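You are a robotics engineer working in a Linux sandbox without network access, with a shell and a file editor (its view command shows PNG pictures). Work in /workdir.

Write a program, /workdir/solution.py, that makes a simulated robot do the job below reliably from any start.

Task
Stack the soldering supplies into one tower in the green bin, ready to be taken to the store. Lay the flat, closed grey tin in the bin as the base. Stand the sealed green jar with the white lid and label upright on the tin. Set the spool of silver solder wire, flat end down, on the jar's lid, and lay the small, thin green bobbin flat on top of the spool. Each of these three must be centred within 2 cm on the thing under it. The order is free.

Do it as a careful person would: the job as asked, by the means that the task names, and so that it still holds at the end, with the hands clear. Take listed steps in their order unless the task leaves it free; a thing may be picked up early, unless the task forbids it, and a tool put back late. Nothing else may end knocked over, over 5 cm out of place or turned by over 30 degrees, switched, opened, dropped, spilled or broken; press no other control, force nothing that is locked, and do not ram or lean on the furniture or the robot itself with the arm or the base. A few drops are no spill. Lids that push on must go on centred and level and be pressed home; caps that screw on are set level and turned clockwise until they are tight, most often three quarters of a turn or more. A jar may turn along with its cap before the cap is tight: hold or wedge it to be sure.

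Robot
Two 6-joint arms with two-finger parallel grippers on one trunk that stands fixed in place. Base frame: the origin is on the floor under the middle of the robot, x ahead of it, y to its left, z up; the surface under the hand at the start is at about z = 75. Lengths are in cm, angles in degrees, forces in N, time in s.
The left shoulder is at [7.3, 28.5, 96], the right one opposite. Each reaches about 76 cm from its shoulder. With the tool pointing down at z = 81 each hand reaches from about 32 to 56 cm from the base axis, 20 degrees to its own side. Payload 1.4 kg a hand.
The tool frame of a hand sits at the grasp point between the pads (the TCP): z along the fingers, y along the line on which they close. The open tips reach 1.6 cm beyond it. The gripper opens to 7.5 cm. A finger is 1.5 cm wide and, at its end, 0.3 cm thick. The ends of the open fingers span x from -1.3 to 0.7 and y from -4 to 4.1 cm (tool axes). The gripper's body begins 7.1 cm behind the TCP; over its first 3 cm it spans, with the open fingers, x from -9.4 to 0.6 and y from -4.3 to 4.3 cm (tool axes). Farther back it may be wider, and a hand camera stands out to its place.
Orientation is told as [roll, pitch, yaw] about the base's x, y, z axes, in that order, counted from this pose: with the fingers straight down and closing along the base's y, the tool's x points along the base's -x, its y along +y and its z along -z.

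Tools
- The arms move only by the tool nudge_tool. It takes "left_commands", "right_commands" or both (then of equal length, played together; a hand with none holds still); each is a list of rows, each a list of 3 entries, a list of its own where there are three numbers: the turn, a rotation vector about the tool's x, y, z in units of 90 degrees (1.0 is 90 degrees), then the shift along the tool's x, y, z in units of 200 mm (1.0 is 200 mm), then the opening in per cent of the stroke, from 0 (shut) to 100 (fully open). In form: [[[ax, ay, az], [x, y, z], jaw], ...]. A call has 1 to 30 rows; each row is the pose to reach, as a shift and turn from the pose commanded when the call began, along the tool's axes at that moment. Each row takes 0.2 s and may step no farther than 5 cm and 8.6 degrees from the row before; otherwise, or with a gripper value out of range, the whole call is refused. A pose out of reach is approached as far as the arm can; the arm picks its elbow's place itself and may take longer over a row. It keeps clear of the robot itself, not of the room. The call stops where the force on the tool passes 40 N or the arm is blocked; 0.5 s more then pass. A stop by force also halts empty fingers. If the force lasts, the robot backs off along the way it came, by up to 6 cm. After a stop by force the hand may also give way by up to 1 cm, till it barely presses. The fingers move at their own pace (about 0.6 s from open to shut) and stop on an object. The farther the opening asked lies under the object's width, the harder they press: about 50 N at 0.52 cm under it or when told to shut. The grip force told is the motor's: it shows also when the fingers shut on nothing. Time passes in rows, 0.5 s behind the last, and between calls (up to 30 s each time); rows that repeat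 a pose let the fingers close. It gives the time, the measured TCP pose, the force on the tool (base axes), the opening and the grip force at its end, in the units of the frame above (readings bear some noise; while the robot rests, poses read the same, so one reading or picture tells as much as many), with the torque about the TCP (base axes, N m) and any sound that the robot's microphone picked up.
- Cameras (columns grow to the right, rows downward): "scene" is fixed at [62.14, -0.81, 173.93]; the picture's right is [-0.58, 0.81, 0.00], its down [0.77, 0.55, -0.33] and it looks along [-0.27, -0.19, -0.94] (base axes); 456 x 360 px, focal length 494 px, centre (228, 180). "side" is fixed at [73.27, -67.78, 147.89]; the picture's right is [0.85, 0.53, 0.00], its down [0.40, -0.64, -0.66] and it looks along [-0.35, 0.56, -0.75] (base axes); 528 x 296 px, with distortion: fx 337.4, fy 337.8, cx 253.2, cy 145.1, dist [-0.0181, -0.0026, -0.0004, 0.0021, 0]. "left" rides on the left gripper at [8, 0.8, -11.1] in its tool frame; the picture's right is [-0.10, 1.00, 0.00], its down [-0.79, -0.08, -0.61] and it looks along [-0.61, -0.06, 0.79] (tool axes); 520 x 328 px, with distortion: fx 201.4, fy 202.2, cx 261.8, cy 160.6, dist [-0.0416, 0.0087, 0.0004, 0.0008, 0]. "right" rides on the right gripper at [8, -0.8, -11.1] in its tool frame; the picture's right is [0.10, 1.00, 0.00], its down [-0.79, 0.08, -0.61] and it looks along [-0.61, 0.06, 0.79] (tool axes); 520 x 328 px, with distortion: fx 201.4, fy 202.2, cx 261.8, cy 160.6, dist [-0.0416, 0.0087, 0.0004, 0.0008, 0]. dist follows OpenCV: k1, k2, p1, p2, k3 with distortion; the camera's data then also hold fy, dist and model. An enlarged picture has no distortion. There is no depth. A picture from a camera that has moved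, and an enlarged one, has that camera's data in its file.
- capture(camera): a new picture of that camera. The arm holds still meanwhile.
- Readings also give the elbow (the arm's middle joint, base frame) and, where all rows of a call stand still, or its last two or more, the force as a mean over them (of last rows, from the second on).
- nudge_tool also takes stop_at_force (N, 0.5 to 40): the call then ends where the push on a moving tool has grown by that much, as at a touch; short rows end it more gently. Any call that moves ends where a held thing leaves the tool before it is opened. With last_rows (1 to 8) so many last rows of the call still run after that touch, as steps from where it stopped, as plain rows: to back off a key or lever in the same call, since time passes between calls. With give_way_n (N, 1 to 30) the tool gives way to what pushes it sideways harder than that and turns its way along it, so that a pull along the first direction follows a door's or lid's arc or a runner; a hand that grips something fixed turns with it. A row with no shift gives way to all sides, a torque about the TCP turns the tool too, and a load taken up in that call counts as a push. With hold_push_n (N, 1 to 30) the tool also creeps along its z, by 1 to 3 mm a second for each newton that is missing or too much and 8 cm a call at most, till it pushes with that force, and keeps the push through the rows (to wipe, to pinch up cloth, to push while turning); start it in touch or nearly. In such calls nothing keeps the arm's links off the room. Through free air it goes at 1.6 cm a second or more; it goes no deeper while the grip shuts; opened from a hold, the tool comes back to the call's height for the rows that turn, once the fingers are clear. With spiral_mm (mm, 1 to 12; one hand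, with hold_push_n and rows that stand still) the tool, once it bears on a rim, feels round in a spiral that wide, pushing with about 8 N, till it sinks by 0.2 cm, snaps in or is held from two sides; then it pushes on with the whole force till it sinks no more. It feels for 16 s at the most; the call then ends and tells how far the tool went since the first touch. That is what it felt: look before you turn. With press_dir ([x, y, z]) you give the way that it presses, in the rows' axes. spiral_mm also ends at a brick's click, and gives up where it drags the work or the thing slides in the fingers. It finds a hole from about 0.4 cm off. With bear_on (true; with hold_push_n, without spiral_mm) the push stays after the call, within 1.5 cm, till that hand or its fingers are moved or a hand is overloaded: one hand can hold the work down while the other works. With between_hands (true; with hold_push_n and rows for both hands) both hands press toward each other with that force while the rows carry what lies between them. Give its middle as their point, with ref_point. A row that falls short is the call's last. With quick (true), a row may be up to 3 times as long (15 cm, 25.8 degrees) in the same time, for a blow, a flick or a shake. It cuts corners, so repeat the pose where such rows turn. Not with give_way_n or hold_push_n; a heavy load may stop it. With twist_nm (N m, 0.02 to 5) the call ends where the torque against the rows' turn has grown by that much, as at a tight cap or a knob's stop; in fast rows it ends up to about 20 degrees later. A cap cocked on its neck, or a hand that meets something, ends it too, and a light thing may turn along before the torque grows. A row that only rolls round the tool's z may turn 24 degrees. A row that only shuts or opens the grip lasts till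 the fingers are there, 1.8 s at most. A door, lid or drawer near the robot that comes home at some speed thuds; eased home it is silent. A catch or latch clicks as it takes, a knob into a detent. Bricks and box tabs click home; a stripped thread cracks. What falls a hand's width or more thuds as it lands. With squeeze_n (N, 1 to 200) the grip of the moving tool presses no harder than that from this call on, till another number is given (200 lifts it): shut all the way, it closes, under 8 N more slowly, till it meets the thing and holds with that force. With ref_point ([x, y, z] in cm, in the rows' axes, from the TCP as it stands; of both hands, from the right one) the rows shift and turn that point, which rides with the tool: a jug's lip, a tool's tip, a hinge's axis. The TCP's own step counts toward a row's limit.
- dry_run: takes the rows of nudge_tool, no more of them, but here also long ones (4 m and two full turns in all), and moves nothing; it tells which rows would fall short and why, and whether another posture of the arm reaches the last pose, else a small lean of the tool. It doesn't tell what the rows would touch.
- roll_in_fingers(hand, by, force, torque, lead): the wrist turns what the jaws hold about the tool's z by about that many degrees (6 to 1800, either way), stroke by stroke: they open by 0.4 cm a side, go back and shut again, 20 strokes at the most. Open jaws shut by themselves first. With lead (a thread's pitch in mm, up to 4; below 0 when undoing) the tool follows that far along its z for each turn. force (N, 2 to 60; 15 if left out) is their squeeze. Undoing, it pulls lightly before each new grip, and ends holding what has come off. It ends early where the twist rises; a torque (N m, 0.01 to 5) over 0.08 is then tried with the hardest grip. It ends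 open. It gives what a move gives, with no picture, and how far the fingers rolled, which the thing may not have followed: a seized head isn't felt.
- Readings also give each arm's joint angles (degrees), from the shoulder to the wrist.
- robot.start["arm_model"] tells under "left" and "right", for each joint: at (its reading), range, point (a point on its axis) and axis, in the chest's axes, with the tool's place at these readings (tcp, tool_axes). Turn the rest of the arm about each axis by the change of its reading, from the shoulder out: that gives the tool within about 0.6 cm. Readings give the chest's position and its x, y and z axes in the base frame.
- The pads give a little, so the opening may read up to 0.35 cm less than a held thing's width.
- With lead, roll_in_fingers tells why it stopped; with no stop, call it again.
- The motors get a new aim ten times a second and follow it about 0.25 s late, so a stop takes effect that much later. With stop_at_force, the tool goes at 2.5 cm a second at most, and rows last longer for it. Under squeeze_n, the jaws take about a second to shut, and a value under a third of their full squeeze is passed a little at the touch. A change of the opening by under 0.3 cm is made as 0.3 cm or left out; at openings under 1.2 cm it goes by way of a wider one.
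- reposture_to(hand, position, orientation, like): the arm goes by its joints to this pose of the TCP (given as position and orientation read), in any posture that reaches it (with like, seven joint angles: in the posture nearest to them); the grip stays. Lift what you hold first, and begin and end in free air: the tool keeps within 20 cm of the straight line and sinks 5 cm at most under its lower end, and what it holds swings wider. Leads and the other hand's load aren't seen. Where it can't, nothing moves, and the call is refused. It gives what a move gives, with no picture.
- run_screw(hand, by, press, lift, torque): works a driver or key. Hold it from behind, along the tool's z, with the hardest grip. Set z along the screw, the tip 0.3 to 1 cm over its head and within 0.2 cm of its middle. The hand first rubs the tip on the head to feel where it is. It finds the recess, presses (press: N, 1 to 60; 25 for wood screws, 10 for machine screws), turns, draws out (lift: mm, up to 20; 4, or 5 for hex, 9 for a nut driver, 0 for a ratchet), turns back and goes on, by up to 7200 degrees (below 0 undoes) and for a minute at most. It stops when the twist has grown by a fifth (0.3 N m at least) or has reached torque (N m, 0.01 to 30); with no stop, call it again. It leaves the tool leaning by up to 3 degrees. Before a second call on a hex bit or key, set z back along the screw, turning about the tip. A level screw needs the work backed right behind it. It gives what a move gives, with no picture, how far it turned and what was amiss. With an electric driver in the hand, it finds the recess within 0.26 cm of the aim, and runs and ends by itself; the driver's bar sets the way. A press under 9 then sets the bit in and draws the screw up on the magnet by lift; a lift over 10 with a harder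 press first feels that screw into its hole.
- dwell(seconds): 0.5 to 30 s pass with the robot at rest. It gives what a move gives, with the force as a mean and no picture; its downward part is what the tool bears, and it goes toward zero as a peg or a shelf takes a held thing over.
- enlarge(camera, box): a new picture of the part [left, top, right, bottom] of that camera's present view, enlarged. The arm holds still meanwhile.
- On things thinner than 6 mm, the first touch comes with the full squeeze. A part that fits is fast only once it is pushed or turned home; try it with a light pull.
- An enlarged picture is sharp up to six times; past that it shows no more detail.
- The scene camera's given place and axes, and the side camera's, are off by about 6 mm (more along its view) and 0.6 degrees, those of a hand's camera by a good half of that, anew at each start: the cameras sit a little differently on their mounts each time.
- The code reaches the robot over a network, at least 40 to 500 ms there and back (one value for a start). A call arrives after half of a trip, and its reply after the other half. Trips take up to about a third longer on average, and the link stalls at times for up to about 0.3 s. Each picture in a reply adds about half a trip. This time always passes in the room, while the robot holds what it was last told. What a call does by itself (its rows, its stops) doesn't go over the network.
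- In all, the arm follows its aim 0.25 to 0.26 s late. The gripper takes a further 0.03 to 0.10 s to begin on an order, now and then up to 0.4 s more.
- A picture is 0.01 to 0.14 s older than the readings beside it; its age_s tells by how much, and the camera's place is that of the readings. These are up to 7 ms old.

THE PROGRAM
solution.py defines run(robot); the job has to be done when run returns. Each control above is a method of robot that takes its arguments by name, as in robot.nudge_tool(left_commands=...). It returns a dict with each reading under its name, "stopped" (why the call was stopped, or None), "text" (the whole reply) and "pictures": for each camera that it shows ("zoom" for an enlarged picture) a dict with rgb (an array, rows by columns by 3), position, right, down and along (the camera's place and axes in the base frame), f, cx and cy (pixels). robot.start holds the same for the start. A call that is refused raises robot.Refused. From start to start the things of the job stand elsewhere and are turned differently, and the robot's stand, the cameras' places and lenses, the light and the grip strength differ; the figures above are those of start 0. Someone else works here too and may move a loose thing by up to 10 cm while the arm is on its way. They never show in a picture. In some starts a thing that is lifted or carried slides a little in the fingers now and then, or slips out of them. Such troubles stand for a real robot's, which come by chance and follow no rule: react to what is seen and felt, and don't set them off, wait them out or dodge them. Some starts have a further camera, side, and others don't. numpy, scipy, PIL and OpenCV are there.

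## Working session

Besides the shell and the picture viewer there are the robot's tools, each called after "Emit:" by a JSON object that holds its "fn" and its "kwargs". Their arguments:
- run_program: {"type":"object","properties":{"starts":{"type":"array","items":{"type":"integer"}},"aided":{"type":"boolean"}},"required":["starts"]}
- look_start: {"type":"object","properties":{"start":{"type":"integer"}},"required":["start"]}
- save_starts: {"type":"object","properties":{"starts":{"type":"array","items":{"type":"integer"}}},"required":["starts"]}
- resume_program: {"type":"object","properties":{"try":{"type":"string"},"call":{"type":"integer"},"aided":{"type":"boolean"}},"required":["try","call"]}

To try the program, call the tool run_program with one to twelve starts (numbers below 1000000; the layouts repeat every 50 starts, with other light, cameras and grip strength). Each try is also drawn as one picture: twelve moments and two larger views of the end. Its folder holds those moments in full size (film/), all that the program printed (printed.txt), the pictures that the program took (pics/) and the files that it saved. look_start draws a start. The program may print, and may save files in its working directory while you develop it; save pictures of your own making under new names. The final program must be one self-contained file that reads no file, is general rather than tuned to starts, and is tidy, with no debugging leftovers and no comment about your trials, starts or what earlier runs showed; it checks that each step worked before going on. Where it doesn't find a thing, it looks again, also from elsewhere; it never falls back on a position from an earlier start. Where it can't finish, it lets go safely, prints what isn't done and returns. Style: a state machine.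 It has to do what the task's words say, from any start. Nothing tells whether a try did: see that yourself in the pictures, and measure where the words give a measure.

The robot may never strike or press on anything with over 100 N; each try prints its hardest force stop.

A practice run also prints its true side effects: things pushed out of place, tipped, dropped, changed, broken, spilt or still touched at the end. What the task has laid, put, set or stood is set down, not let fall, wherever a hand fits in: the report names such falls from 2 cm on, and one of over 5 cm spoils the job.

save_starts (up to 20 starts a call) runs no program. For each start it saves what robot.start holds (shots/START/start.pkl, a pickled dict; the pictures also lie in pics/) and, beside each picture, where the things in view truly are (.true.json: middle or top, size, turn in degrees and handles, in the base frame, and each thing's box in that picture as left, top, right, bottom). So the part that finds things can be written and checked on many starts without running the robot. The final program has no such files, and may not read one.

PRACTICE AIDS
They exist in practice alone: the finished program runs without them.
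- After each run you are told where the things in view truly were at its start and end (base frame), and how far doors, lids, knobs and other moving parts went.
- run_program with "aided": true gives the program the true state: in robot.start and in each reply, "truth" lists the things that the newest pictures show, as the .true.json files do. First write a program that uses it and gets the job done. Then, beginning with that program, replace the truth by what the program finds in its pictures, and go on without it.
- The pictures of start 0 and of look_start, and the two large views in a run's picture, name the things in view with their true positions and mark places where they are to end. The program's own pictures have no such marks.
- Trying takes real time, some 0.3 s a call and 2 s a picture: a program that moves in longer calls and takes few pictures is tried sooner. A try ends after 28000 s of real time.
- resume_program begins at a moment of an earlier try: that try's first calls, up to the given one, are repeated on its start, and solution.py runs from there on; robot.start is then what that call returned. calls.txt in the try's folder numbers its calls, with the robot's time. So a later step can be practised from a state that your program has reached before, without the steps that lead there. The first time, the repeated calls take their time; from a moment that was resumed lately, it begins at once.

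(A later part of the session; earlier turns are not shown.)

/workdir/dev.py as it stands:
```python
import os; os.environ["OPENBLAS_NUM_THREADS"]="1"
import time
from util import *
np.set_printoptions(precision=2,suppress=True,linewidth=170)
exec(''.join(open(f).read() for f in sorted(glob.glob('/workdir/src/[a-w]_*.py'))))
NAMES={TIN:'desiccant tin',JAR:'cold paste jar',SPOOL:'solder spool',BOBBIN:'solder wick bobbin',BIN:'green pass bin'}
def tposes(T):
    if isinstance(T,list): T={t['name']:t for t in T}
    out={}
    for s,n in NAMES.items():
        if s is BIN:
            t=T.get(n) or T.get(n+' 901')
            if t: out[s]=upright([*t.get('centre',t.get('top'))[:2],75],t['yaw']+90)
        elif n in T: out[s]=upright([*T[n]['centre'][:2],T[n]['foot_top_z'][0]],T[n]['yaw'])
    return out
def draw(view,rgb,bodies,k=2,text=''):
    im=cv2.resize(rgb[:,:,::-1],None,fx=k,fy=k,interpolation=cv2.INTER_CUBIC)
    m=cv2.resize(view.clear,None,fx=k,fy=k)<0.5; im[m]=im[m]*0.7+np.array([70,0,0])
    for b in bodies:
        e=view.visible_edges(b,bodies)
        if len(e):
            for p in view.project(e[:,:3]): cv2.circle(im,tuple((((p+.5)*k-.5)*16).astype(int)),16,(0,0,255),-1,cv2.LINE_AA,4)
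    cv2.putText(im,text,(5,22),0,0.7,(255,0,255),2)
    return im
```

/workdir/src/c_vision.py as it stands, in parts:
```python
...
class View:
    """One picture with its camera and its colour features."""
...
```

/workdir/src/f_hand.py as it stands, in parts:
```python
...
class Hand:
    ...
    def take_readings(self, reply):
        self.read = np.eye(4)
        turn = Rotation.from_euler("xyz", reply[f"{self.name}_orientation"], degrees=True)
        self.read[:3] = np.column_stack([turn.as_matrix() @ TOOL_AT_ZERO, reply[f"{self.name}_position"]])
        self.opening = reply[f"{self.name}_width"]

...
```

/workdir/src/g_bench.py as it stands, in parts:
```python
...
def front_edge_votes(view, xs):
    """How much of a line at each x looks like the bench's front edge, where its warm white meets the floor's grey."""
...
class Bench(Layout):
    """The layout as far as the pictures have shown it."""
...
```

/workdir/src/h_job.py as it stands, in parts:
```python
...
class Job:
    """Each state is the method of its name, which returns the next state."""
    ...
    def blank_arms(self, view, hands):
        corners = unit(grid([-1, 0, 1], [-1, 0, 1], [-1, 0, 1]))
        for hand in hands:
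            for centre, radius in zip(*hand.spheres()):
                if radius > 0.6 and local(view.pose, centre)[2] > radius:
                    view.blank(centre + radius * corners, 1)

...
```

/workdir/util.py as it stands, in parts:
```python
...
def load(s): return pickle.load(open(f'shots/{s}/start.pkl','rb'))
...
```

```bash
cd /workdir && cat src/c_vision.py; sed -n 1,200p src/b_shapes.py
```

```text
# ---------------------------------------------------------------------------
# Vision
# ---------------------------------------------------------------------------


class Body:
    """A shape at a pose, as it is known or as a picture shows it."""

    def __init__(self, shape, pose, doubt=1.0):
        self.shape, self.pose = shape, pose
        self.doubt = doubt  # how far off its place may be
        self.shown = 0.0  # share of its edges that nothing else hides
        self.match = 0.0  # share of those that the picture confirms
        self.closeness = 0.0  # the same, judged more strictly
        self.weight, self.pull = np.zeros((6, 6)), np.zeros(6)  # what these tell of a small motion of it

    @property
    def place(self):
        return self.pose[:3, 3]

    @property
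    def middle(self):
        return self.place + self.pose[:3, 2] * self.shape.height / 2

    @property
    def confirmed(self):
        return self.match > 0.55 and self.shown * self.match > 0.17

    def hides(self, eye, points):
        eye, points = local(self.pose, eye), local(self.pose, points)
        hidden = np.zeros(len(points), bool)
        for solid in self.shape.solids:
            hidden |= solid.hides(eye, points)
        return hidden

    def covers(self, eye, points):
        """Whether the body shows at the same places of a picture as the points, before or behind them."""
        return self.hides(eye, eye + 3 * (points - eye))


class Stencil:
    """How a shape's top looks from straight above, as kernels for each yaw."""

    def __init__(self, shape):
        self.cell, self.roam, yaw_step = shape.search
        self.reach = int((shape.radius + shape.anchor + 1.0) / self.cell)
        self.yaws = np.arange(0.0, max(shape.period, 1), yaw_step)
        span = np.arange(-self.reach, self.reach + 1) * self.cell
        offsets = grid(span, span, [0]).reshape(len(span), len(span), 3)
        rim = shape.edges(np.array([0.1, 0.0, 500.0]))
        rim = rim[rim[:, 2] > shape.height - 0.3]
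        areas, lines = [], np.zeros((3, len(self.yaws), len(span), len(span)), np.float32)
        for k, turn in enumerate(upright([0, 0, 0], self.yaws)[:, :3, :3]):
            x, y, _ = np.moveaxis(offsets @ turn, -1, 0)
            self.names, wheres, self.leasts = zip(*shape.pattern(x + shape.anchor, y))
            areas.append([where / where.sum() for where in wheres])
            cells = ((rim[:, :3] - [shape.anchor, 0, 0]) @ turn.T / self.cell + self.reach).round().astype(int)
            tx, ty, _ = turn @ rim[:, 3:6].T
            for kernel, values in zip(lines[:, k], (ty * ty - tx * tx, -2 * tx * ty, 1.0)):
                np.add.at(kernel, (cells[:, 0], cells[:, 1]), values / len(rim))
        self.areas, self.lines = np.array(areas, np.float32).swapaxes(0, 1), lines

    @staticmethod
    @functools.cache
    def of(shape):
        return Stencil(shape)

    def score(self, total, features, grain, known):
        agree = total(grain[0], self.lines[0]) + total(grain[1], self.lines[1])
        score = 0.15 + 0.85 * ramp(agree / np.maximum(total(known, self.lines[2]), 0.6), 0, 0.9)
        for feature, area, least in zip(features, self.areas, self.leasts):
            share = total(feature, area) / np.maximum(total(known, area), 0.5)
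            score = score * np.maximum(least + (1 - least) * share, 0)
        return score


class View:
    """One picture with its camera and its colour features."""

    def __init__(self, picture, tint=None):
        self.pose = frame(*(np.asarray(picture[k], float) for k in ("right", "down", "along", "position")))
        self.pose[:3, :3] = Rotation.from_matrix(self.pose[:3, :3]).as_matrix()
        self.focal = np.array([picture["f"], picture.get("fy", picture["f"])])
        self.centre = np.array([picture["cx"], picture["cy"]]) - 0.5
        self.lens = picture.get("dist", np.zeros(5))
        rgb = cv2.GaussianBlur(np.asarray(picture["rgb"], np.float32), (0, 0), 0.6)
        self.size = np.array(rgb.shape[1::-1])
        neutral = rgb[::3, ::3].reshape(-1, 3)
        neutral = np.vstack([neutral[neutral.min(1) > 0.65 * neutral.max(1)], [[160, 160, 160]]])
        level = max(np.percentile(neutral.mean(1), 80), 110.0)
        if tint is None:
            tint = np.median(neutral[neutral.mean(1) > 0.75 * min(level, 200)], axis=0)
        self.tint = tint / tint.mean()
        self.rgb = (rgb / (self.tint * level)).astype(np.float32)
        self.clear = np.ones(rgb.shape[:2], np.float32)
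        self.features = self.colour_features()

    def colour_features(self):
        r, g, b = cv2.split(self.rgb)
        grey = (r + g + b) / 3
        green = ramp((g - np.maximum(r, 0.5 * (r + b))) / (g + 0.1), 0.1, 0.26) * ramp(g - b, -0.01, 0.02)
        orange = ramp((r - b) / (r + 0.05), 0.3, 0.5) * ramp((r - g) / (r + 0.05), 0.08, 0.18) * ramp(r, 0.35, 0.5)
        plain = 1 - ramp(np.ptp(self.rgb, axis=2) / (grey + 0.1), 0.22, 0.4)
        slope = np.hypot(cv2.Sobel(grey, -1, 1, 0), cv2.Sobel(grey, -1, 0, 1)) / (8 * (grey + 0.2))
        busy = ramp(cv2.GaussianBlur(slope, (0, 0), 1.0), 0.012, 0.035)
        pale = plain * ramp(grey, 0.25, 0.42)
        return {"green": green, "not green": 1 - green, "near green": cv2.dilate(ramp(green, 0, 0.6), np.ones((3, 3))),
                "orange": orange, "pale": pale, "grey": grey,
                "white": plain * ramp(grey, 0.55, 0.8), "busy": busy, "smooth": 1 - busy,
                "marked": np.maximum(busy * pale, green), "dark": (1 - green) * (1 - ramp(grey, 0.3, 0.5)),
                "yellow": ramp((np.minimum(r, g) - b) / (r + 0.1), 0.25, 0.45) * (1 - green)}

    @property
    def eye(self):
        return self.pose[:3, 3]

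    def project(self, points):
        p = local(self.pose, points)
        depth = np.maximum(p[..., 2], 0.45 * np.hypot(p[..., 0], p[..., 1]) + 1e-6)
        x, y = p[..., 0] / depth, p[..., 1] / depth
        k1, k2, p1, p2, k3 = self.lens
        r = x * x + y * y
        gain = 1 + r * (k1 + r * (k2 + r * k3))
        bent = [x * gain + 2 * p1 * x * y + p2 * (r + 2 * x * x), y * gain + p1 * (r + 2 * y * y) + 2 * p2 * x * y]
        return np.stack(bent, -1) * self.focal + self.centre

    def sample(self, image, pixels, border=cv2.BORDER_CONSTANT):
        table = pixels.astype(np.float32).reshape(len(pixels), -1, 2)
        values = cv2.remap(image, table, None, cv2.INTER_LINEAR, borderMode=border)
        return values.reshape(pixels.shape[:-1] + image.shape[2:])

    def sees(self, points):
        pixels = self.project(points)
        inside = ((pixels > 3) & (pixels < self.size - 4)).all(-1)
        return inside & (self.sample(self.clear, pixels) > 0.99)

    def scale_at(self, point):
        """Pixels per cm."""
        return self.focal[0] / max(local(self.pose, point)[2], 5.0)

    def blank(self, hull, margin, mask=None):
        """Marks the picture of something convex as telling nothing."""
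        mask = self.clear if mask is None else mask
        outline = cv2.convexHull(self.project(hull).round().astype(np.int32))
        cv2.fillConvexPoly(mask, outline, 0)
        cv2.polylines(mask, [outline], True, 0, 2 * margin + 1)

    # -- searching ------------------------------------------------------------

    def top_view(self, points, names):
        """The named features, the grain of the edges and what is known at all, at points of a level plane."""
        pixels = self.project(points)
        known = cv2.erode(self.sample(self.clear, pixels), np.ones((3, 3)))
        grey = self.sample(self.features["grey"], pixels, cv2.BORDER_REPLICATE)
        grey = cv2.GaussianBlur(np.log(grey + 0.2), (0, 0), 0.7)
        dx, dy = cv2.Sobel(grey, -1, 0, 1), cv2.Sobel(grey, -1, 1, 0)
        power = dx * dx + dy * dy + 0.08 ** 2
        grain = [known * (dx * dx - dy * dy) / power, known * 2 * dx * dy / power]
        return [known * self.sample(self.features[name], pixels) for name in names], grain, known

    def candidates(self, shape, foot_z, low, high, count):
        """Likely (score, pose) of a shape that stands at a height between two corners, the best first."""
        stencil = Stencil.of(shape)
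        cell, reach, roam = stencil.cell, stencil.reach, stencil.roam
        border = reach + roam
        rim = border * cell + shape.anchor
        xs, ys = (np.arange(a - rim, b + rim + cell, cell) for a, b in zip(low, high))
        points = grid(xs, ys, [foot_z + shape.height]).reshape(len(xs), len(ys), 3)
        images = self.top_view(points, stencil.names)

        def any_yaw(image, kernels):
            return cv2.filter2D(image, -1, kernels.mean(0))[border:-border, border:-border]

        def each_yaw(image, kernels):
            patch = image[i:i + 2 * border + 1, j:j + 2 * border + 1]
            windows = np.lib.stride_tricks.sliding_window_view(patch, kernels.shape[1:])
            return np.tensordot(windows, kernels, ((2, 3), (1, 2)))

        rough = stencil.score(any_yaw, *images).astype(np.float32)
        least = max(0.01, 0.25 * rough.max())
        found = []
        for _ in range(2 * count):
            i, j = np.unravel_index(rough.argmax(), rough.shape)
            if rough[i, j] < least:
                break
            cv2.circle(rough, (int(j), int(i)), roam + 3, 0, -1)
            fine = stencil.score(each_yaw, *images)
            for _ in range(2 if shape is BIN else 1):
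                a, b, k = np.unravel_index(fine.argmax(), fine.shape)
                yaw = stencil.yaws[k]
                origin = points[i + reach + a, j + reach + b] - shape.anchor * heading(yaw) - shape.height * UP
                found.append((fine[a, b, k], upright(origin, yaw)))
                fine[:, :, abs(wrap(stencil.yaws - yaw, 180)) < 40] = 0
        found.sort(key=lambda item: -item[0])
        return [item for item in found[:count] if item[0] > max(0.04, 0.4 * found[0][0])]

    def unexplained(self, bodies):
        """The parts of the picture that show neither the robot nor any of these bodies."""
        free = self.clear.copy()
        for body in bodies:
            outline = carry(body.pose, body.shape.edges(local(body.pose, self.eye))[:, :3])
            self.blank(outline, int(0.6 * self.scale_at(body.middle)), free)
        return free

    def green_patches(self, free, z, low, high):
        """Middles, at a height and between two corners, of the patches of green that are of a thing's size."""
        xs, ys = (np.arange(a, b, 0.2) for a, b in zip(low, high))
        pixels = self.project(grid(xs, ys, [z]).reshape(len(xs), -1, 3))
        green = self.sample(self.features["green"] * free, pixels) > 0.4
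        _, labels, boxes, _ = cv2.connectedComponentsWithStats(cv2.dilate(green.astype(np.uint8), np.ones((15, 15))))
        return [np.array([xs[i + tall // 2], ys[j + wide // 2], z]) for label, (j, i, wide, tall, _) in enumerate(boxes)
                if 20 < green[labels == label].sum() < 3000]

    def skin_match(self, shape, pose, free, shifts):
        """How well the colours on a toppled shape and round it fit (0 to 1), at each of these shifts from a pose."""
        body = Body(shape, pose)
        edges = self.visible_edges(body, [])[::2]
        outward = unit(np.cross(edges[:, 3:6], edges[:, :3] - self.eye))
        halo = np.vstack([edges[:, :3] + way * outward for way in (-0.5, 0.5)])
        parts = [("not green", halo[~body.covers(self.eye, halo)], -1.0)]
        for name, points, least in shape.twin.skin:
            points = carry(pose @ shape.lie, points)
            parts.append((name, points[~body.hides(self.eye, points)], least))
        score = np.ones(len(shifts))
        for name, points, least in (part for part in parts if len(part[1])):
            pixels = self.project(points + shifts[:, None])
            known = self.sample(free, pixels)
            fit = least + (1 - least) * self.sample(self.features[name], pixels)
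            score *= np.maximum((known * fit + 0.7 * (1 - known)).mean(1), 0)
        return score

    def toppled_candidates(self, shape, low, high, others):
        """Likely (score, pose) of a toppled shape, tried at all yaws round each patch of green that is unexplained."""
        free, shifts, found = self.unexplained(others), grid(*[np.arange(-3.6, 3.7, 0.4)] * 2, [0]), []
        for middle in self.green_patches(free, BENCH_Z + shape.height / 2, low, high):
            poses = upright(middle - shape.height / 2 * UP, np.arange(0, 360, 10))
            scores = np.array([self.skin_match(shape, pose, free, shifts) for pose in poses])
            best = scores.max(1)
            peaks = best * (best >= np.maximum(np.roll(best, 1), np.roll(best, -1)))
            found += [(best[k], shifted(poses[k], shifts[scores[k].argmax()]))
                      for k in np.argsort(-peaks)[:3] if peaks[k] > max(0.12, 0.6 * best.max())]
        return found

    def colour_match(self, body, others):
        """How well the colours on a body fit its pattern (0 to about 1)."""
        shape = body.shape
        if shape in TOPPLED:
            free = self.unexplained(other for other in others if other.shape is not shape)
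            return 1.5 * self.skin_match(shape, body.pose, free, np.zeros((1, 3)))[0]
        span = np.arange(-shape.radius - 1, shape.radius + 1, 0.8 * shape.search[0])
        points = grid(span, span, [shape.height])
        score = 1.0
        for name, where, least in shape.pattern(points[:, 0], points[:, 1]):
            spots = carry(body.pose, points[where])
            spots = spots[self.sees(spots)]
            if least <= 0:
                share = self.sample(self.features[name], self.project(spots)).mean() if len(spots) else 0.7
                score *= max(least + (1 - least) * share, 0)
        return score

    # -- fitting --------------------------------------------------------------

    def visible_edges(self, body, others):
        edges = edges_at(body.pose, body.shape.edges(local(body.pose, self.eye)))
        edges = edges[~body.hides(self.eye, edges[:, :3])]
        seen = self.sees(edges[:, :3]) if len(edges) else np.zeros(0, bool)
        for other in others:
            if other.shape is not body.shape:
                seen &= ~other.hides(self.eye, edges[:, :3])
        body.shown = seen.sum() / max(len(seen), 1)
        return edges[seen]

    def find_edges(self, edges, gate):
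        """Looks across each edge: (offset in pixels, trust, pixels per cm of shift along each base axis)."""
        points, kind = edges[:, :3], edges[:, 9:10]
        pixels = self.project(points)
        slopes = np.stack([self.project(points + 0.01 * axis) - pixels for axis in np.eye(3)], -1) / 0.01
        along = unit(np.einsum("nij,nj->ni", slopes, edges[:, 3:6]))
        across = along[:, ::-1] * [1, -1]
        across *= np.where(np.einsum("ni,nij,nj->n", across, slopes, edges[:, 6:9]) < 0, -1, 1)[:, None]
        half = int(min(2.5 * gate, 40)) + 5
        steps = np.arange(-half, half + 1)
        track = pixels[:, None] + steps[:, None] * across[:, None]

        def profile(image):
            return sum(self.sample(image, track + k * along[:, None], cv2.BORDER_REPLICATE) for k in (-1.2, 0, 1.2)) / 3

        rgb, green, orange = profile(self.rgb), profile(self.features["green"]), profile(self.features["orange"])
        change = (rgb[:, 2:] - rgb[:, :-2]) / (rgb.mean((1, 2), keepdims=True) + 0.2)
        size = np.linalg.norm(change, axis=2)
        before, peak, after = size[:, :-2], size[:, 1:-1], size[:, 2:]
        darkens = change[:, 1:-1].sum(2) < 0
        fitting = np.select(
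            [kind == GREEN, kind == GREENER, kind == ORANGE, kind == BRIGHTER, kind == DARKER],
            [green[:, :-4] * (1 - 0.6 * green[:, 4:]), green[:, :-4] * (1 - green[:, 4:]),
             orange[:, :-4] * (1 - 0.9 * orange[:, 4:]), np.where(darkens, 1.0, 0.5) * (1 - green[:, :-4]),
             np.where(darkens, 0.0, 1.0)], 0.7)
        trust = fitting * ramp(peak, 0.015, 0.06) * (0.6 + 0.4 * ramp(peak, 0.06, 0.4))
        trust *= (peak >= before) & (peak > after) & (self.sample(self.clear, track[:, 2:-2]) > 0.99)
        offset = steps[2:-2] + 0.5 * (after - before) / np.maximum(2 * peak - before - after, 1e-6)
        pick = np.arange(len(points)), (trust * np.exp(-0.5 * (steps[2:-2] / (gate + 0.5)) ** 2)).argmax(1)
        return np.clip(offset[pick], -half, half), trust[pick], np.einsum("ni,nij->nj", across, slopes)

    def rough_turn(self, bodies, pivot, most):
        """The twist about a pivot that brings the camera roughly into line with the bodies' coloured edges."""
        edges = np.vstack([np.zeros((0, 10))] + [self.visible_edges(body, bodies)[::2] for body in bodies])
        turns = grid(*[np.linspace(-most, most, 13)] * 3)
        back = Rotation.from_rotvec(turns, degrees=True).as_matrix()
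        score = -2.0 * dot(turns, turns) / most ** 2
        for kind, name in ((GREEN, "green"), (GREENER, "green"), (ORANGE, "orange"), (DARKER, "dark")):
            some = edges[edges[:, 9] == kind]
            if len(some):
                inner, outer = (self.project((some[:, :3] + way * some[:, 6:9] - pivot) @ back + pivot)
                                for way in (-0.7, 0.7))
                step = self.sample(self.features[name], inner) - self.sample(self.features[name], outer)
                score += (step * self.sample(self.clear, inner) * self.sample(self.clear, outer)).sum(1)
        return np.r_[0, 0, 0, np.radians(turns[score.argmax()])]

    def fit(self, shape, pose, doubt, others=(), slack=0.5, hinge=None):
        """The shape, moved from a pose within a doubt (three cm, three degrees) onto the picture's edges.

        It turns about the given hinge, or else about the middle of its foot.
        """
        body = Body(shape, pose)
        prior = 1 / (np.asarray(doubt) * TWIST_UNITS) ** 2
        moved = np.zeros(6)
        for slack in slack * 0.65 ** np.arange(8):
            edges = self.visible_edges(body, others)
            if len(edges) < 12:
                body.match = 0.0
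                break
            scale = self.scale_at(edges[:, :3].mean(0))
            gate = max(slack * scale, 0.9 + 0.04 * scale)
            offset, trust, slope = self.find_edges(edges, gate)
            pivot = body.place if hinge is None else hinge
            slopes = np.hstack([slope, np.cross(edges[:, :3] - pivot, slope)])
            miss = offset
            for widen in (2.0, 1.3, 1.0):
                weighted = slopes.T * trust / (gate + miss ** 2 / (widen ** 2 * gate)) ** 2
                step = np.linalg.solve(weighted @ slopes + np.diag(prior), weighted @ offset - prior * moved)
                miss = offset - slopes @ step
            moved += step
            body.pose = nudged(step, pivot) @ body.pose
            body.match = np.mean((abs(miss) < 1.4 * gate) * ramp(trust, 0.05, 0.25))
            body.closeness = np.mean(ramp(trust, 0.05, 0.25) / (1 + (2 * miss / gate) ** 2))
            independent = min(0.5, 25 / len(edges))
            body.weight, body.pull = independent * weighted @ slopes, independent * weighted @ miss
        return body


# ---------------------------------------------------------------------------
# Shapes of the things (each in its own frame, origin in the middle of its foot)
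# ---------------------------------------------------------------------------


class Box:
    def __init__(self, low, high):
        self.middle = (np.array(low, float) + high) / 2
        self.half = (np.array(high, float) - low) / 2

    def distance(self, points):
        d = np.abs(points - self.middle) - self.half
        x, y, z = d[..., 0], d[..., 1], d[..., 2]
        outside = np.sqrt(np.maximum(x, 0) ** 2 + np.maximum(y, 0) ** 2 + np.maximum(z, 0) ** 2)
        return outside + np.minimum(np.maximum(np.maximum(x, y), z), 0)

    def hides(self, eye, points):
        way = points - eye + 1e-9
        a = (self.middle - self.half + 0.04 - eye) / way
        b = (self.middle + self.half - 0.04 - eye) / way
        enter, leave = np.minimum(a, b).max(1), np.maximum(a, b).min(1)
        return np.maximum(enter, 0) < np.minimum(leave, 1)


class Cylinder:
    def __init__(self, radius, low, high):
        self.radius, self.low, self.high = radius, low, high

    def distance(self, points):
        r = np.hypot(points[..., 0], points[..., 1]) - self.radius
        z = np.maximum(self.low - points[..., 2], points[..., 2] - self.high)
        return np.hypot(np.maximum(r, 0), np.maximum(z, 0)) + np.minimum(np.maximum(r, z), 0)

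    def hides(self, eye, points):
        way = points - eye + 1e-9
        a, b = (way[:, :2] ** 2).sum(1), way[:, :2] @ eye[:2]
        root = np.sqrt(np.maximum(b * b - a * (eye[:2] @ eye[:2] - (self.radius - 0.04) ** 2), 0))
        ends = (np.array([[self.low + 0.04], [self.high - 0.04]]) - eye[2]) / way[:, 2]
        enter = np.maximum((-b - root) / a, ends.min(0))
        leave = np.minimum((-b + root) / a, ends.max(0))
        return np.maximum(enter, 0) < np.minimum(leave, 1)


class Placed:
    """A solid at a pose."""

    def __init__(self, solid, pose):
        self.solid, self.pose = solid, pose

    def distance(self, points):
        return self.solid.distance(local(self.pose, points))

    def hides(self, eye, points):
        return self.solid.hides(local(self.pose, eye), local(self.pose, points))


# What the picture shows on the inner side of an edge.
GREEN, GREENER, ORANGE, BRIGHTER, DARKER, ANY = range(6)


def edge_rows(points, along, outward, kind):
    """Edge samples as rows of [point, direction of the edge, way to its outer side, kind]."""
    columns = np.broadcast_arrays(points, along, np.asarray(outward, float))
    return np.column_stack([*columns, np.full(len(points), kind)])


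def edges_at(pose, edges):
    turn = pose[:3, :3].T
    return np.column_stack([carry(pose, edges[:, :3]), edges[:, 3:6] @ turn, edges[:, 6:9] @ turn, edges[:, 9]])


def line(a, b, outward, kind, count):
    a, b = np.array(a, float), np.array(b, float)
    part = (np.arange(count)[:, None] + 0.8) / (count + 0.6)
    return edge_rows(a + part * (b - a), unit(b - a), outward, kind)


def circle(radius, z, kind, count, outward=None, x=0.0):
    yaws = np.arange(count) * 360.0 / count
    spokes = heading(yaws)
    outward = spokes if outward is None else outward
    return edge_rows(radius * spokes + [x, 0, z], heading(yaws + 90), outward, kind)


def rectangle(half_x, half_y, z, kind, spacing, spread=1.0, rise=0.0, x=0.0):
    sides = []
    for s in (-1, 1):
        sides.append(line([x + s * half_x, -half_y, z], [x + s * half_x, half_y, z],
                          [s * spread, 0, rise], kind, round(2 * half_y / spacing)))
        sides.append(line([x - half_x, s * half_y, z], [x + half_x, s * half_y, z],
                          [0, s * spread, rise], kind, round(2 * half_x / spacing)))
    return np.vstack(sides)


def flanks(eye, radius, low, high, kind, count):
    """The two lines at which an upright cylinder turns out of sight."""
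    bearing = np.degrees(np.arctan2(eye[1], eye[0]))
    aside = np.degrees(np.arccos(min(1.0, radius / np.hypot(eye[0], eye[1]))))
    spokes = heading(np.array([bearing - aside, bearing + aside]))
    return np.vstack([line(radius * s + low * UP, radius * s + high * UP, s, kind, count) for s in spokes])


def end_rim(eye, radius, z, end, kind):
    """The rim of a cylinder's lower or upper end (-1, 1), less the part where both that end and the side show."""
    rim = circle(radius, z, kind, 40, end * UP)
    return rim[~(facing(rim, eye) & facing(circle(radius, z, kind, 40), eye))]


def facing(edges, eye):
    return dot(eye - edges[:, :3], edges[:, 6:9]) > 0


def rings(*rows):
    """Points round the circles of each (radius, z)."""
    return np.vstack([radius * heading(np.arange(0.0, 360, 60 / radius)) + z * UP for radius, z in rows])


def drum(radius, height):
    """Small spheres round both rims of a cylinder."""
    ring = (radius - 0.35) * heading(np.arange(0.0, 360, 36))
    return np.vstack([np.column_stack([ring + z * UP, np.full(10, 0.45)]) for z in (0.45, height - 0.45)])


class Shape:
    """Sizes: `width` between the jaws, `radius` over all, `period` of the looks in yaw."""

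    anchor = 0.0  # how far along x the middle of its plainest mark lies
    search = (0.25, 3, 8)  # cell (cm), cells tried round a rough find, step in yaw
    tip = 0.0  # height of the fingertips over its foot when it is gripped
    weight = 0.3  # N
    round = False  # whether it can be gripped at any yaw
    twin = None  # the same thing toppled, or stood up again

    @property
    def widths(self):
        return [self.width]

    def edge_on(self, eye):
        """Whether its top is seen at so low an angle that glare hides its colours."""
        return eye[2] - self.height < 0.33 * np.hypot(eye[0], eye[1])

    def turn_to(self, pose, other):
        """The least turn in yaw that makes it look at one pose as it does at the other."""
        return wrap(yaw_of(other) - yaw_of(pose), self.period) if self.period else 0.0


class Tin(Shape):
    name, height, width, radius, period, anchor = "tin", 1.4, 5.5, 5.7, 360, 2.6
    solids = [Box([-5, -2.75, 0.28], [5, 2.75, 1.12]), Box([-4.72, -2.47, 0], [4.72, 2.47, 1.4])]
    spheres = grid([-4.4, -2.2, 0, 2.2, 4.4], [-2.15, 0, 2.15], [0.7], [0.7])
    outline = np.vstack([circle(1.3, 1.4, ORANGE, 28, x=2.6),
                         rectangle(2.25, 1.5, 1.4, BRIGHTER, 0.6, x=-2.2),
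                         rectangle(4.72, 2.47, 1.4, ANY, 0.7),
                         rectangle(5.0, 2.75, 1.12, ANY, 0.9)])
    profile = np.vstack([rectangle(5 - inset, 2.75 - inset, z, ANY, 0.7)
                         for inset, z in ((0.28, 0), (0, 0.28), (0, 1.12), (0.28, 1.4))]
                        + [circle(1.3, 1.4, ANY, 12, x=2.6)])

    def edges(self, eye):
        return self.profile if self.edge_on(eye) else self.outline

    def pattern(self, x, y):
        """How the top looks from above: (feature, where it shows, how little it may count)."""
        dot = np.hypot(x - 2.6, y)
        top = (abs(x) < 4.7) & (abs(y) < 2.4)
        return [("orange", dot < 1.1, 0.0), ("pale", top & (dot > 1.7) & (dot < 2.6), -0.6),
                ("busy", (abs(x + 2.2) < 2.0) & (abs(y) < 1.2), 0.5), ("pale", top & (x < 0), 0.3)]


class Jar(Shape):
    name, height, width, radius, period, tip, weight = "jar", 6.3, 6.2, 3.1, 0, 1.7, 5.4
    round = True
    spheres = drum(3.1, 6.3)
    solids = [Cylinder(3.1, 0.2, 4.0), Cylinder(2.6, 0, 6.3)]
    outline = np.vstack([circle(2.6, 6.3, BRIGHTER, 48), circle(2.6, 4.8, BRIGHTER, 36, -UP),
                         circle(3.1, 0.75, GREEN, 24, UP), circle(2.92, 0.0, GREEN, 36, -UP)])
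    skin = [("near green", rings((1.4, 0), (2.6, 0), (3.1, 0.4)), -0.5), ("busy", rings((2.6, 4.7)), 0.4),
            ("marked", rings((3.1, 1.6), (3.1, 2.6), (3.1, 3.6)), 0.2), ("pale", rings((2.6, 5.6), (1.8, 6.3)), -0.5)]

    def edges(self, eye):
        return np.vstack([self.outline, flanks(eye, 3.1, 0.3, 3.9, ANY, 8), flanks(eye, 2.6, 4.8, 6.3, ANY, 3)])

    def edges_lying(self, eye):
        edges = self.edges(eye)
        return np.vstack([edges[edges[:, 2] > 0], end_rim(eye, 3.0, 0.08, -1, GREEN), circle(2.6, 4.5, GREEN, 24, UP)])

    def pattern(self, x, y):
        r = np.hypot(x, y)
        return [("white", r < 2.3, -1.0), ("smooth", r < 1.7, 0.0), ("marked", (r > 2.7) & (r < 3.7), 0.3)]


class Reel(Shape):
    """A green disc with a white label in its middle."""

    period, round = 180, True

    def pattern(self, x, y):
        r = np.hypot(x, y)
```

```bash
cd /workdir && cat show.py | head -30; python3 show.py 34/419 55 57 158 203 && cat > t_edge2.py <<'E'
from dev import *
E=pickle.load(open('edge.pkl','rb'))
class R: pass
rows=[]
for s,st,groups in pickle.load(open('/tmp/fixedviews.pkl','rb')):
    r=R();r.start=dict(st,pictures={});j=Job(r);true=E[s%50][0]
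    for g,(rd,pics) in enumerate(groups):
        for h in j.hands: h.take_readings(rd)
        vs=[]
        for p in pics:
            v=View(p);j.blank_arms(v,j.hands);vs.append(front_edge_votes(v,Bench.edge_xs))
        V=sum(vs);xs=Bench.edge_xs;near=abs(xs-true)<2.6
        rows.append((true,s,g,len(pics),V[near].max()-np.median(V),xs[near][V[near].argmax()],V[~near].max()-np.median(V),xs[~near][V[~near].argmax()]))
A=np.array(rows)
print('weak true');print(A[np.argsort(A[:,4])[:30]]);print('strong false');print(A[np.argsort(-A[:,6])[:20]])
print(sorted(round(float(E[s][0]),1) for s in range(50)))
E
python3 t_edge2.py
```

```text
"""show.py RUN call...: draws what was fitted; CROP=x0,y0,x1,y1 K=zoom"""
from dev import *
import sys
log,obs=pickle.load(open(rundir(sys.argv[1])+'/log.pkl','rb'))
S={s.name:s for s in [*LOOSE,BIN,TRAY]}
ims=[];K=float(os.environ.get('K',1.5 if len(sys.argv)<7 else 1.1))
for n in map(int,sys.argv[2:]):
    pic=list(log[n][2]['pictures'].values())[0];v=View(pic);B=[]
    for o in obs:
        if o[0]==n:
            v.pose=o[1];v.clear=np.unpackbits(o[2])[:v.clear.size].reshape(v.clear.shape).astype(np.float32);B=[Body(S[a],p) for a,p,c in o[3]]
    im=draw(v,pic['rgb'],B,K)
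    if 'CROP' in os.environ: x0,y0,x1,y1=(np.array(eval(os.environ['CROP']))*K).astype(int);im=im[y0:y1,x0:x1].copy()
    cv2.putText(im,str(n),(5,22),0,0.7,(255,0,255),2);ims.append(im)
cv2.imwrite('pics/a.png',tile(ims,int(os.environ.get('N',1 if len(ims)==1 else 2 if len(ims)<5 else 3))))
weak true
[[   14.25   419.       6.       2.       1.63    15.25     1.22    35.5 ]
 [   14.25   419.       5.       2.       1.64    15.25     5.71    33.75]
 [   14.25   419.       4.       2.       1.71    15.25     4.95    33.75]
 [   14.25   419.       7.       2.       1.76    15.25     1.7     35.5 ]
 [   14.25   419.       3.       2.       1.78    15.25     5.45    33.75]
 [   14.25   419.       8.       2.       1.92    15.25     0.54    25.  ]
 [   14.25   419.       9.       2.       1.96    15.25     0.49    24.75]
 [   14.25   419.       2.       2.       2.      15.25     5.6     33.75]
 [   14.25   419.       1.       2.       2.08    15.25     6.06    34.  ]
 [   14.25   419.      10.       2.       2.15    15.25     0.7     24.  ]
 [   14.25   419.       0.       2.       2.23    15.25     0.63    25.75]
 [   24.25 31681.       0.       2.      27.67    25.5     10.32    16.25]
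 [   14.25    19.       0.       2.      31.54    14.25     8.95    17.  ]
 [   24.25 31681.       1.       2.      32.25    25.5      9.73    16.25]
 [   14.25    19.       1.       2.      34.02    14.25     7.58    17.  ]
 [   20.      36.       1.       2.      48.78    20.25     2.41    17.25]
 [   20.      36.       0.       2.      49.84    20.25     2.18    35.5 ]
 [   25.5  20705.       0.       2.      55.15    25.5      1.47    12.5 ]
 [   28.5     57.       0.       2.      57.16    29.5     67.88    32.  ]
 [   25.5  20705.       1.       2.      57.67    25.5      2.01    12.75]
 [   26.5     24.       0.       2.      62.78    26.5     23.72    23.75]
 [   31.25    34.       0.       2.      63.53    30.25     2.47    35.5 ]
 [   31.25    34.       0.       2.      63.9     30.25     2.53    35.5 ]
 [   25.5     79.       0.       2.      64.68    24.       4.27    22.75]
 [   25.5     79.       0.       2.      65.1     24.       4.13    22.75]
 [   25.5     79.       1.       2.      65.21    24.       4.32    22.75]
 [   25.5     79.       1.       2.      65.62    24.       4.71    22.75]
 [   26.5     24.       1.       2.      66.19    26.5     22.65    23.75]
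 [   28.5     57.       1.       2.      66.57    29.5     65.21    32.  ]
 [   29.25   421.       1.       2.      67.96    29.5     11.15    32.  ]]
strong false
[[   28.5     57.       0.       2.      57.16    29.5     67.88    32.  ]
 [   28.5     57.       1.       2.      66.57    29.5     65.21    32.  ]
 [   24.5     65.       1.       2.      70.04    26.75    51.69    27.25]
 [   24.5     65.       0.       2.      69.33    26.5     51.45    27.25]
 [   26.5     24.       0.       2.      62.78    26.5     23.72    23.75]
 [   26.5     24.       1.       2.      66.19    26.5     22.65    23.75]
 [   24.25   431.       0.       2.      71.35    26.25    22.12    27.  ]
 [   24.25   431.       1.       2.      75.56    26.25    21.44    27.  ]
 [   24.      47.       1.       2.      81.07    24.      13.93    26.75]
 [   24.      47.       0.       2.      81.7     24.      11.41    26.75]
 [   29.25   421.       1.       2.      67.96    29.5     11.15    32.  ]
 [   29.25   421.       0.       2.      68.34    29.5     10.69    32.  ]
 [   25.5    305.       0.       2.      87.55    25.25    10.59    20.25]
 [   24.25 31681.       0.       2.      27.67    25.5     10.32    16.25]
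 [   25.5    305.       1.       2.      92.59    25.25    10.05    20.25]
 [   24.25 31681.       1.       2.      32.25    25.5      9.73    16.25]
 [   14.25    19.       0.       2.      31.54    14.25     8.95    17.  ]
 [   14.25    19.       1.       2.      34.02    14.25     7.58    17.  ]
 [   20.     361.       0.       2.      75.71    19.25     7.16    35.25]
 [   19.75    28.       0.       2.     111.16    20.       6.81    35.  ]]
[14.2, 19.2, 19.2, 19.8, 19.8, 20.0, 20.0, 20.5, 20.5, 20.5, 24.0, 24.0, 24.0, 24.0, 24.2, 24.2, 24.5, 24.5, 24.8, 24.8, 24.8, 24.8, 24.8, 24.8, 25.0, 25.0, 25.0, 25.2, 25.5, 25.5, 25.5, 25.5, 25.5, 25.5, 25.5, 25.8, 26.0, 26.5, 28.5, 29.0, 29.2, 29.5, 29.5, 29.5, 29.8, 30.0, 30.2, 30.2, 31.0, 31.2]
```

View /workdir/pics/a.png

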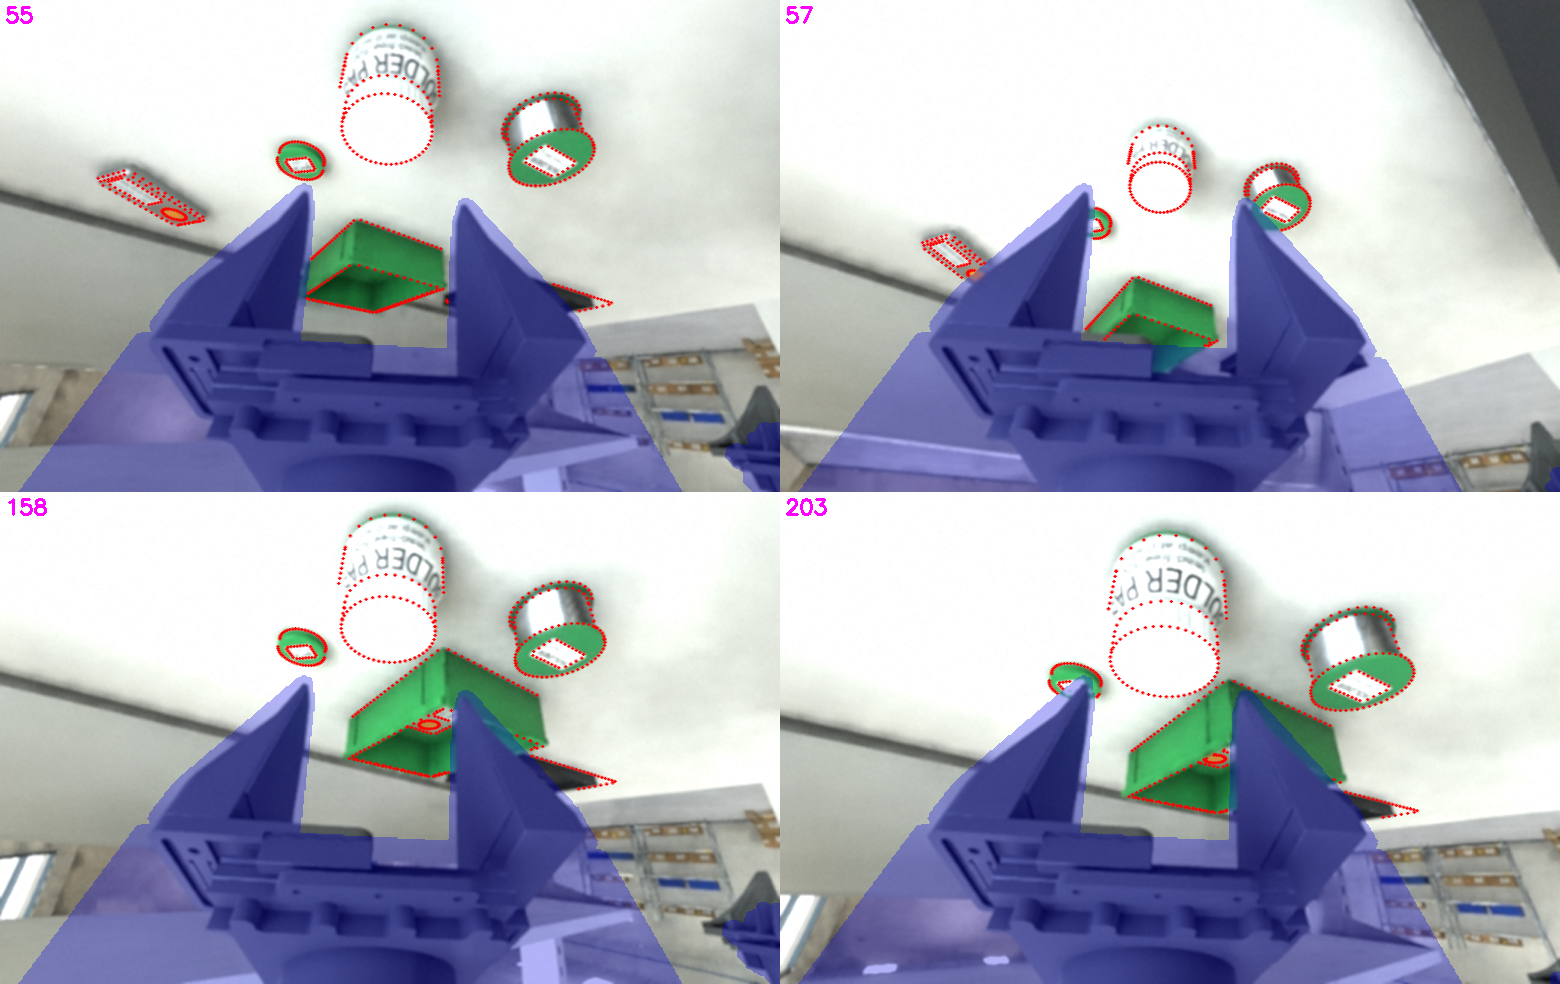

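```bash
cd /workdir && cat > t_edge2.py <<'E'
from dev import *
E=pickle.load(open('edge.pkl','rb'))
class R: pass
rows=[]
for s,st,groups in pickle.load(open('/tmp/fixedviews.pkl','rb')):
    r=R();r.start=dict(st,pictures={});j=Job(r);true=round(E[s%50][0]/5)*5
    for g,(rd,pics) in enumerate(groups[:2 if s==419 else 1]):
        for h in j.hands: h.take_readings(rd)
        row=[s,true];S=0
        for p in pics:
            v=View(p);j.blank_arms(v,j.hands);V=front_edge_votes(v,Bench.edge_xs);S=S+V;xs=Bench.edge_xs
            row+=[xs[V.argmax()]-true,V.max()-np.median(V),V[abs(xs-true)>4].max()-np.median(V)]
        rows.append(row+[np.nan]*(8-len(row))+[xs[S.argmax()]-true])
A=np.array(rows)
print('mean',np.nanmean(A,0),'\nsd',np.nanstd(A[A[:,0]!=419],0))
print('weak scene');print(A[np.argsort(A[:,3])[:10]]);print('weak side');print(A[np.argsort(A[:,6])[:10]])
print('false',np.sort(A[:,4])[-5:],np.sort(np.nan_to_num(A[:,7]))[-5:])
print(A[np.argsort(-abs(A[:,8]))[:8]])
log=pickle.load(open('runs/034_start419/log.pkl','rb'))[0]
im=log[55][2]['pictures']['right']['rgb'];print(im[85,215:300:4].min(1),im[60,100:200:8].min(1))
E
python3 t_edge2.py; cat t_seq.py | head -30
```

```text
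mean [1202.01   25.      0.24   63.95    0.71    0.05   53.71    1.57    0.19] 
sd [5152.61    3.44    0.8    15.61    0.74    1.09   19.87    1.81    0.63]
weak scene
[[  419.      15.       0.25     1.45     0.       0.25     0.78     0.63     0.25]
 [  419.      15.      18.75     5.01     5.01    19.5      2.2      2.2     19.  ]
 [   60.      25.       1.25    22.47     1.09     0.75    78.96     0.88     1.  ]
 [  401.      25.       0.      25.31     0.68     0.25    78.89     1.02     0.25]
 [31681.      25.       0.5     26.51     1.17    -8.75    10.3     10.3      0.5 ]
 [   19.      15.      -0.75    31.54     0.05     1.25    24.11     0.77    -0.75]
 [    0.      25.       0.75    37.71     0.94     0.5     88.       1.21     0.5 ]
 [   34.      30.       1.25    44.34     0.37     0.25    62.83     2.43     0.25]
 [   34.      30.       1.25    44.43     0.38     0.25    63.13     2.39     0.25]
 [  405.      25.       0.      45.37     0.04    -0.5     58.51     2.41    -0.25]]
weak side
[[  419.      15.       0.25     1.45     0.       0.25     0.78     0.63     0.25]
 [  419.      15.      18.75     5.01     5.01    19.5      2.2      2.2     19.  ]
 [   36.      20.       0.25    49.72     2.23    -1.       3.75     1.35     0.25]
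 [31681.      25.       0.5     26.51     1.17    -8.75    10.3     10.3      0.5 ]
 [20705.      25.       0.5     55.12     0.03    -1.      16.72     1.47     0.5 ]
 [  305.      25.       0.25    68.86     0.02    -0.25    23.83    10.59     0.25]
 [   19.      15.      -0.75    31.54     0.05     1.25    24.11     0.77    -0.75]
 [    2.      25.      -0.75    65.53     1.75    -1.5     24.94     2.33    -1.  ]
 [   85.      30.      -0.5     55.03     0.01    -1.      25.29     0.85    -0.5 ]
 [    5.      25.       0.5     66.85     0.      -0.25    25.9      0.95     0.25]]
false [2.29 2.31 2.32 4.23 5.01] [ 4.5   4.5   4.62 10.3  10.59]
[[419.    15.    18.75   5.01   5.01  19.5    2.2    2.2   19.  ]
 [ 57.    30.     2.    67.67   0.04  -0.5   57.16   2.58   2.  ]
 [ 24.    25.     1.5   62.82   0.2   -0.5   48.49   2.11   1.5 ]
 [ 65.    25.     1.5   69.43   0.26   0.    59.44   0.42   1.5 ]
 [422.    25.    -1.5   62.31   0.69  -0.75  59.14   2.24  -1.25]
 [431.    25.     1.25  71.37   0.34  -1.    28.12   0.17   1.25]
 [ 23.    25.     0.    59.72   0.31  -1.25  80.8    0.37  -1.  ]
 [ 60.    25.     1.25  22.47   1.09   0.75  78.96   0.88   1.  ]]
[255 255 254 255 254 253 255 253 255 255 253 255 255 255 254 254 253 253 253 153 161 167] [255 255 255 255 254 255 255 254 255 255 255 255 254]
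"""t_seq.py RUN/start hand thing from to: truth of a thing against the hand's reading"""
from dev import *
import sys
log,obs=pickle.load(open(rundir(sys.argv[1])+'/log.pkl','rb'));h=sys.argv[2]
for i in range(int(sys.argv[4]),int(sys.argv[5])+1):
    k,kw,o=log[i];t=[t for t in o.get('truth') or [] if sys.argv[3] in t['name']]
    print(i,k[:5],o.get(h+'_position'),o.get(h+'_orientation'),o.get(h+'_width'),o.get(h+'_wrist_force'),[(x['centre'],x['tilt']) for x in t])
```

```bash
cd /workdir && ls && wc -l src/*.py && cat build.sh && cat ed.py
```

```text
bias.pkl
bias2.pkl
build.sh
close.pkl
dev.py
ed.py
edge.pkl
ends.py
fixed.pkl
kin0.py
mc0.txt
mc0b.txt
mc1.txt
mc2.txt
mc3.txt
meas.py
mk_bias.py
mk_held.py
mk_top.py
pics
plan0.txt
plan1.txt
plan2.txt
plan5.txt
plan_new.txt
q.pkl
replay.py
rshow.py
runs
shots
show.py
sm.sh
solution.py
solution_v3.py
solution_v4.py
src
src_v1
src_v2
src_v3
src_v4
start0
t_19.py
t_bias.py
t_close.py
t_dry.py
t_dry2.py
t_e.py
t_edge.py
t_edge2.py
t_env.py
t_far.py
t_fing.py
t_fixed.py
t_hand.py
t_held.py
t_lag.py
t_mc.py
t_moves.py
t_obs.py
t_one.py
t_plan.py
t_prof.py
t_q.py
t_right.py
t_seq.py
t_slide.py
t_slip.py
t_tidy.py
t_top.py
t_width.py
util.py
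   135 src/a_geom.py
   323 src/b_shapes.py
   350 src/c_vision.py
    96 src/d_arm.py
   568 src/e_plan.py
   213 src/f_hand.py
   155 src/g_bench.py
   430 src/h_job.py
    59 src/x_debug.py
    22 src/x_exp2.py
    22 src/x_exp3.py
    17 src/x_exp4.py
    18 src/x_exp5.py
    46 src/x_exp6.py
     9 src/x_exp7.py
    10 src/x_exp8.py
     2 src/x_exp9.py
    30 src/x_probe.py
  2505 total
#!/bin/sh
cd /workdir
if [ "$1" = final ]; then cat src/[a-w]_*.py > solution.py; else cat src/[a-w]_*.py src/x_debug.py $1 > solution.py; fi
python3 -c "import ast;ast.parse(open('solution.py').read())" && wc -l solution.py
def sub(p,old,new,n=1):
    p='/workdir/src/'+p+('' if p.endswith('.py') else '.py');s=open(p).read()
    assert s.count(old)>=1 and (n==0 or s.count(old)==n),(p,s.count(old),old[:60])
    open(p,'w').write(s.replace(old,new))
def between(p,a,b,new):
    """replaces from the start of a up to (not including) b"""
    p='/workdir/src/'+p+('' if p.endswith('.py') else '.py');s=open(p).read()
    i=s.index(a);j=s.index(b,i+1) if b else len(s)
    open(p,'w').write(s[:i]+new+s[j:])
```

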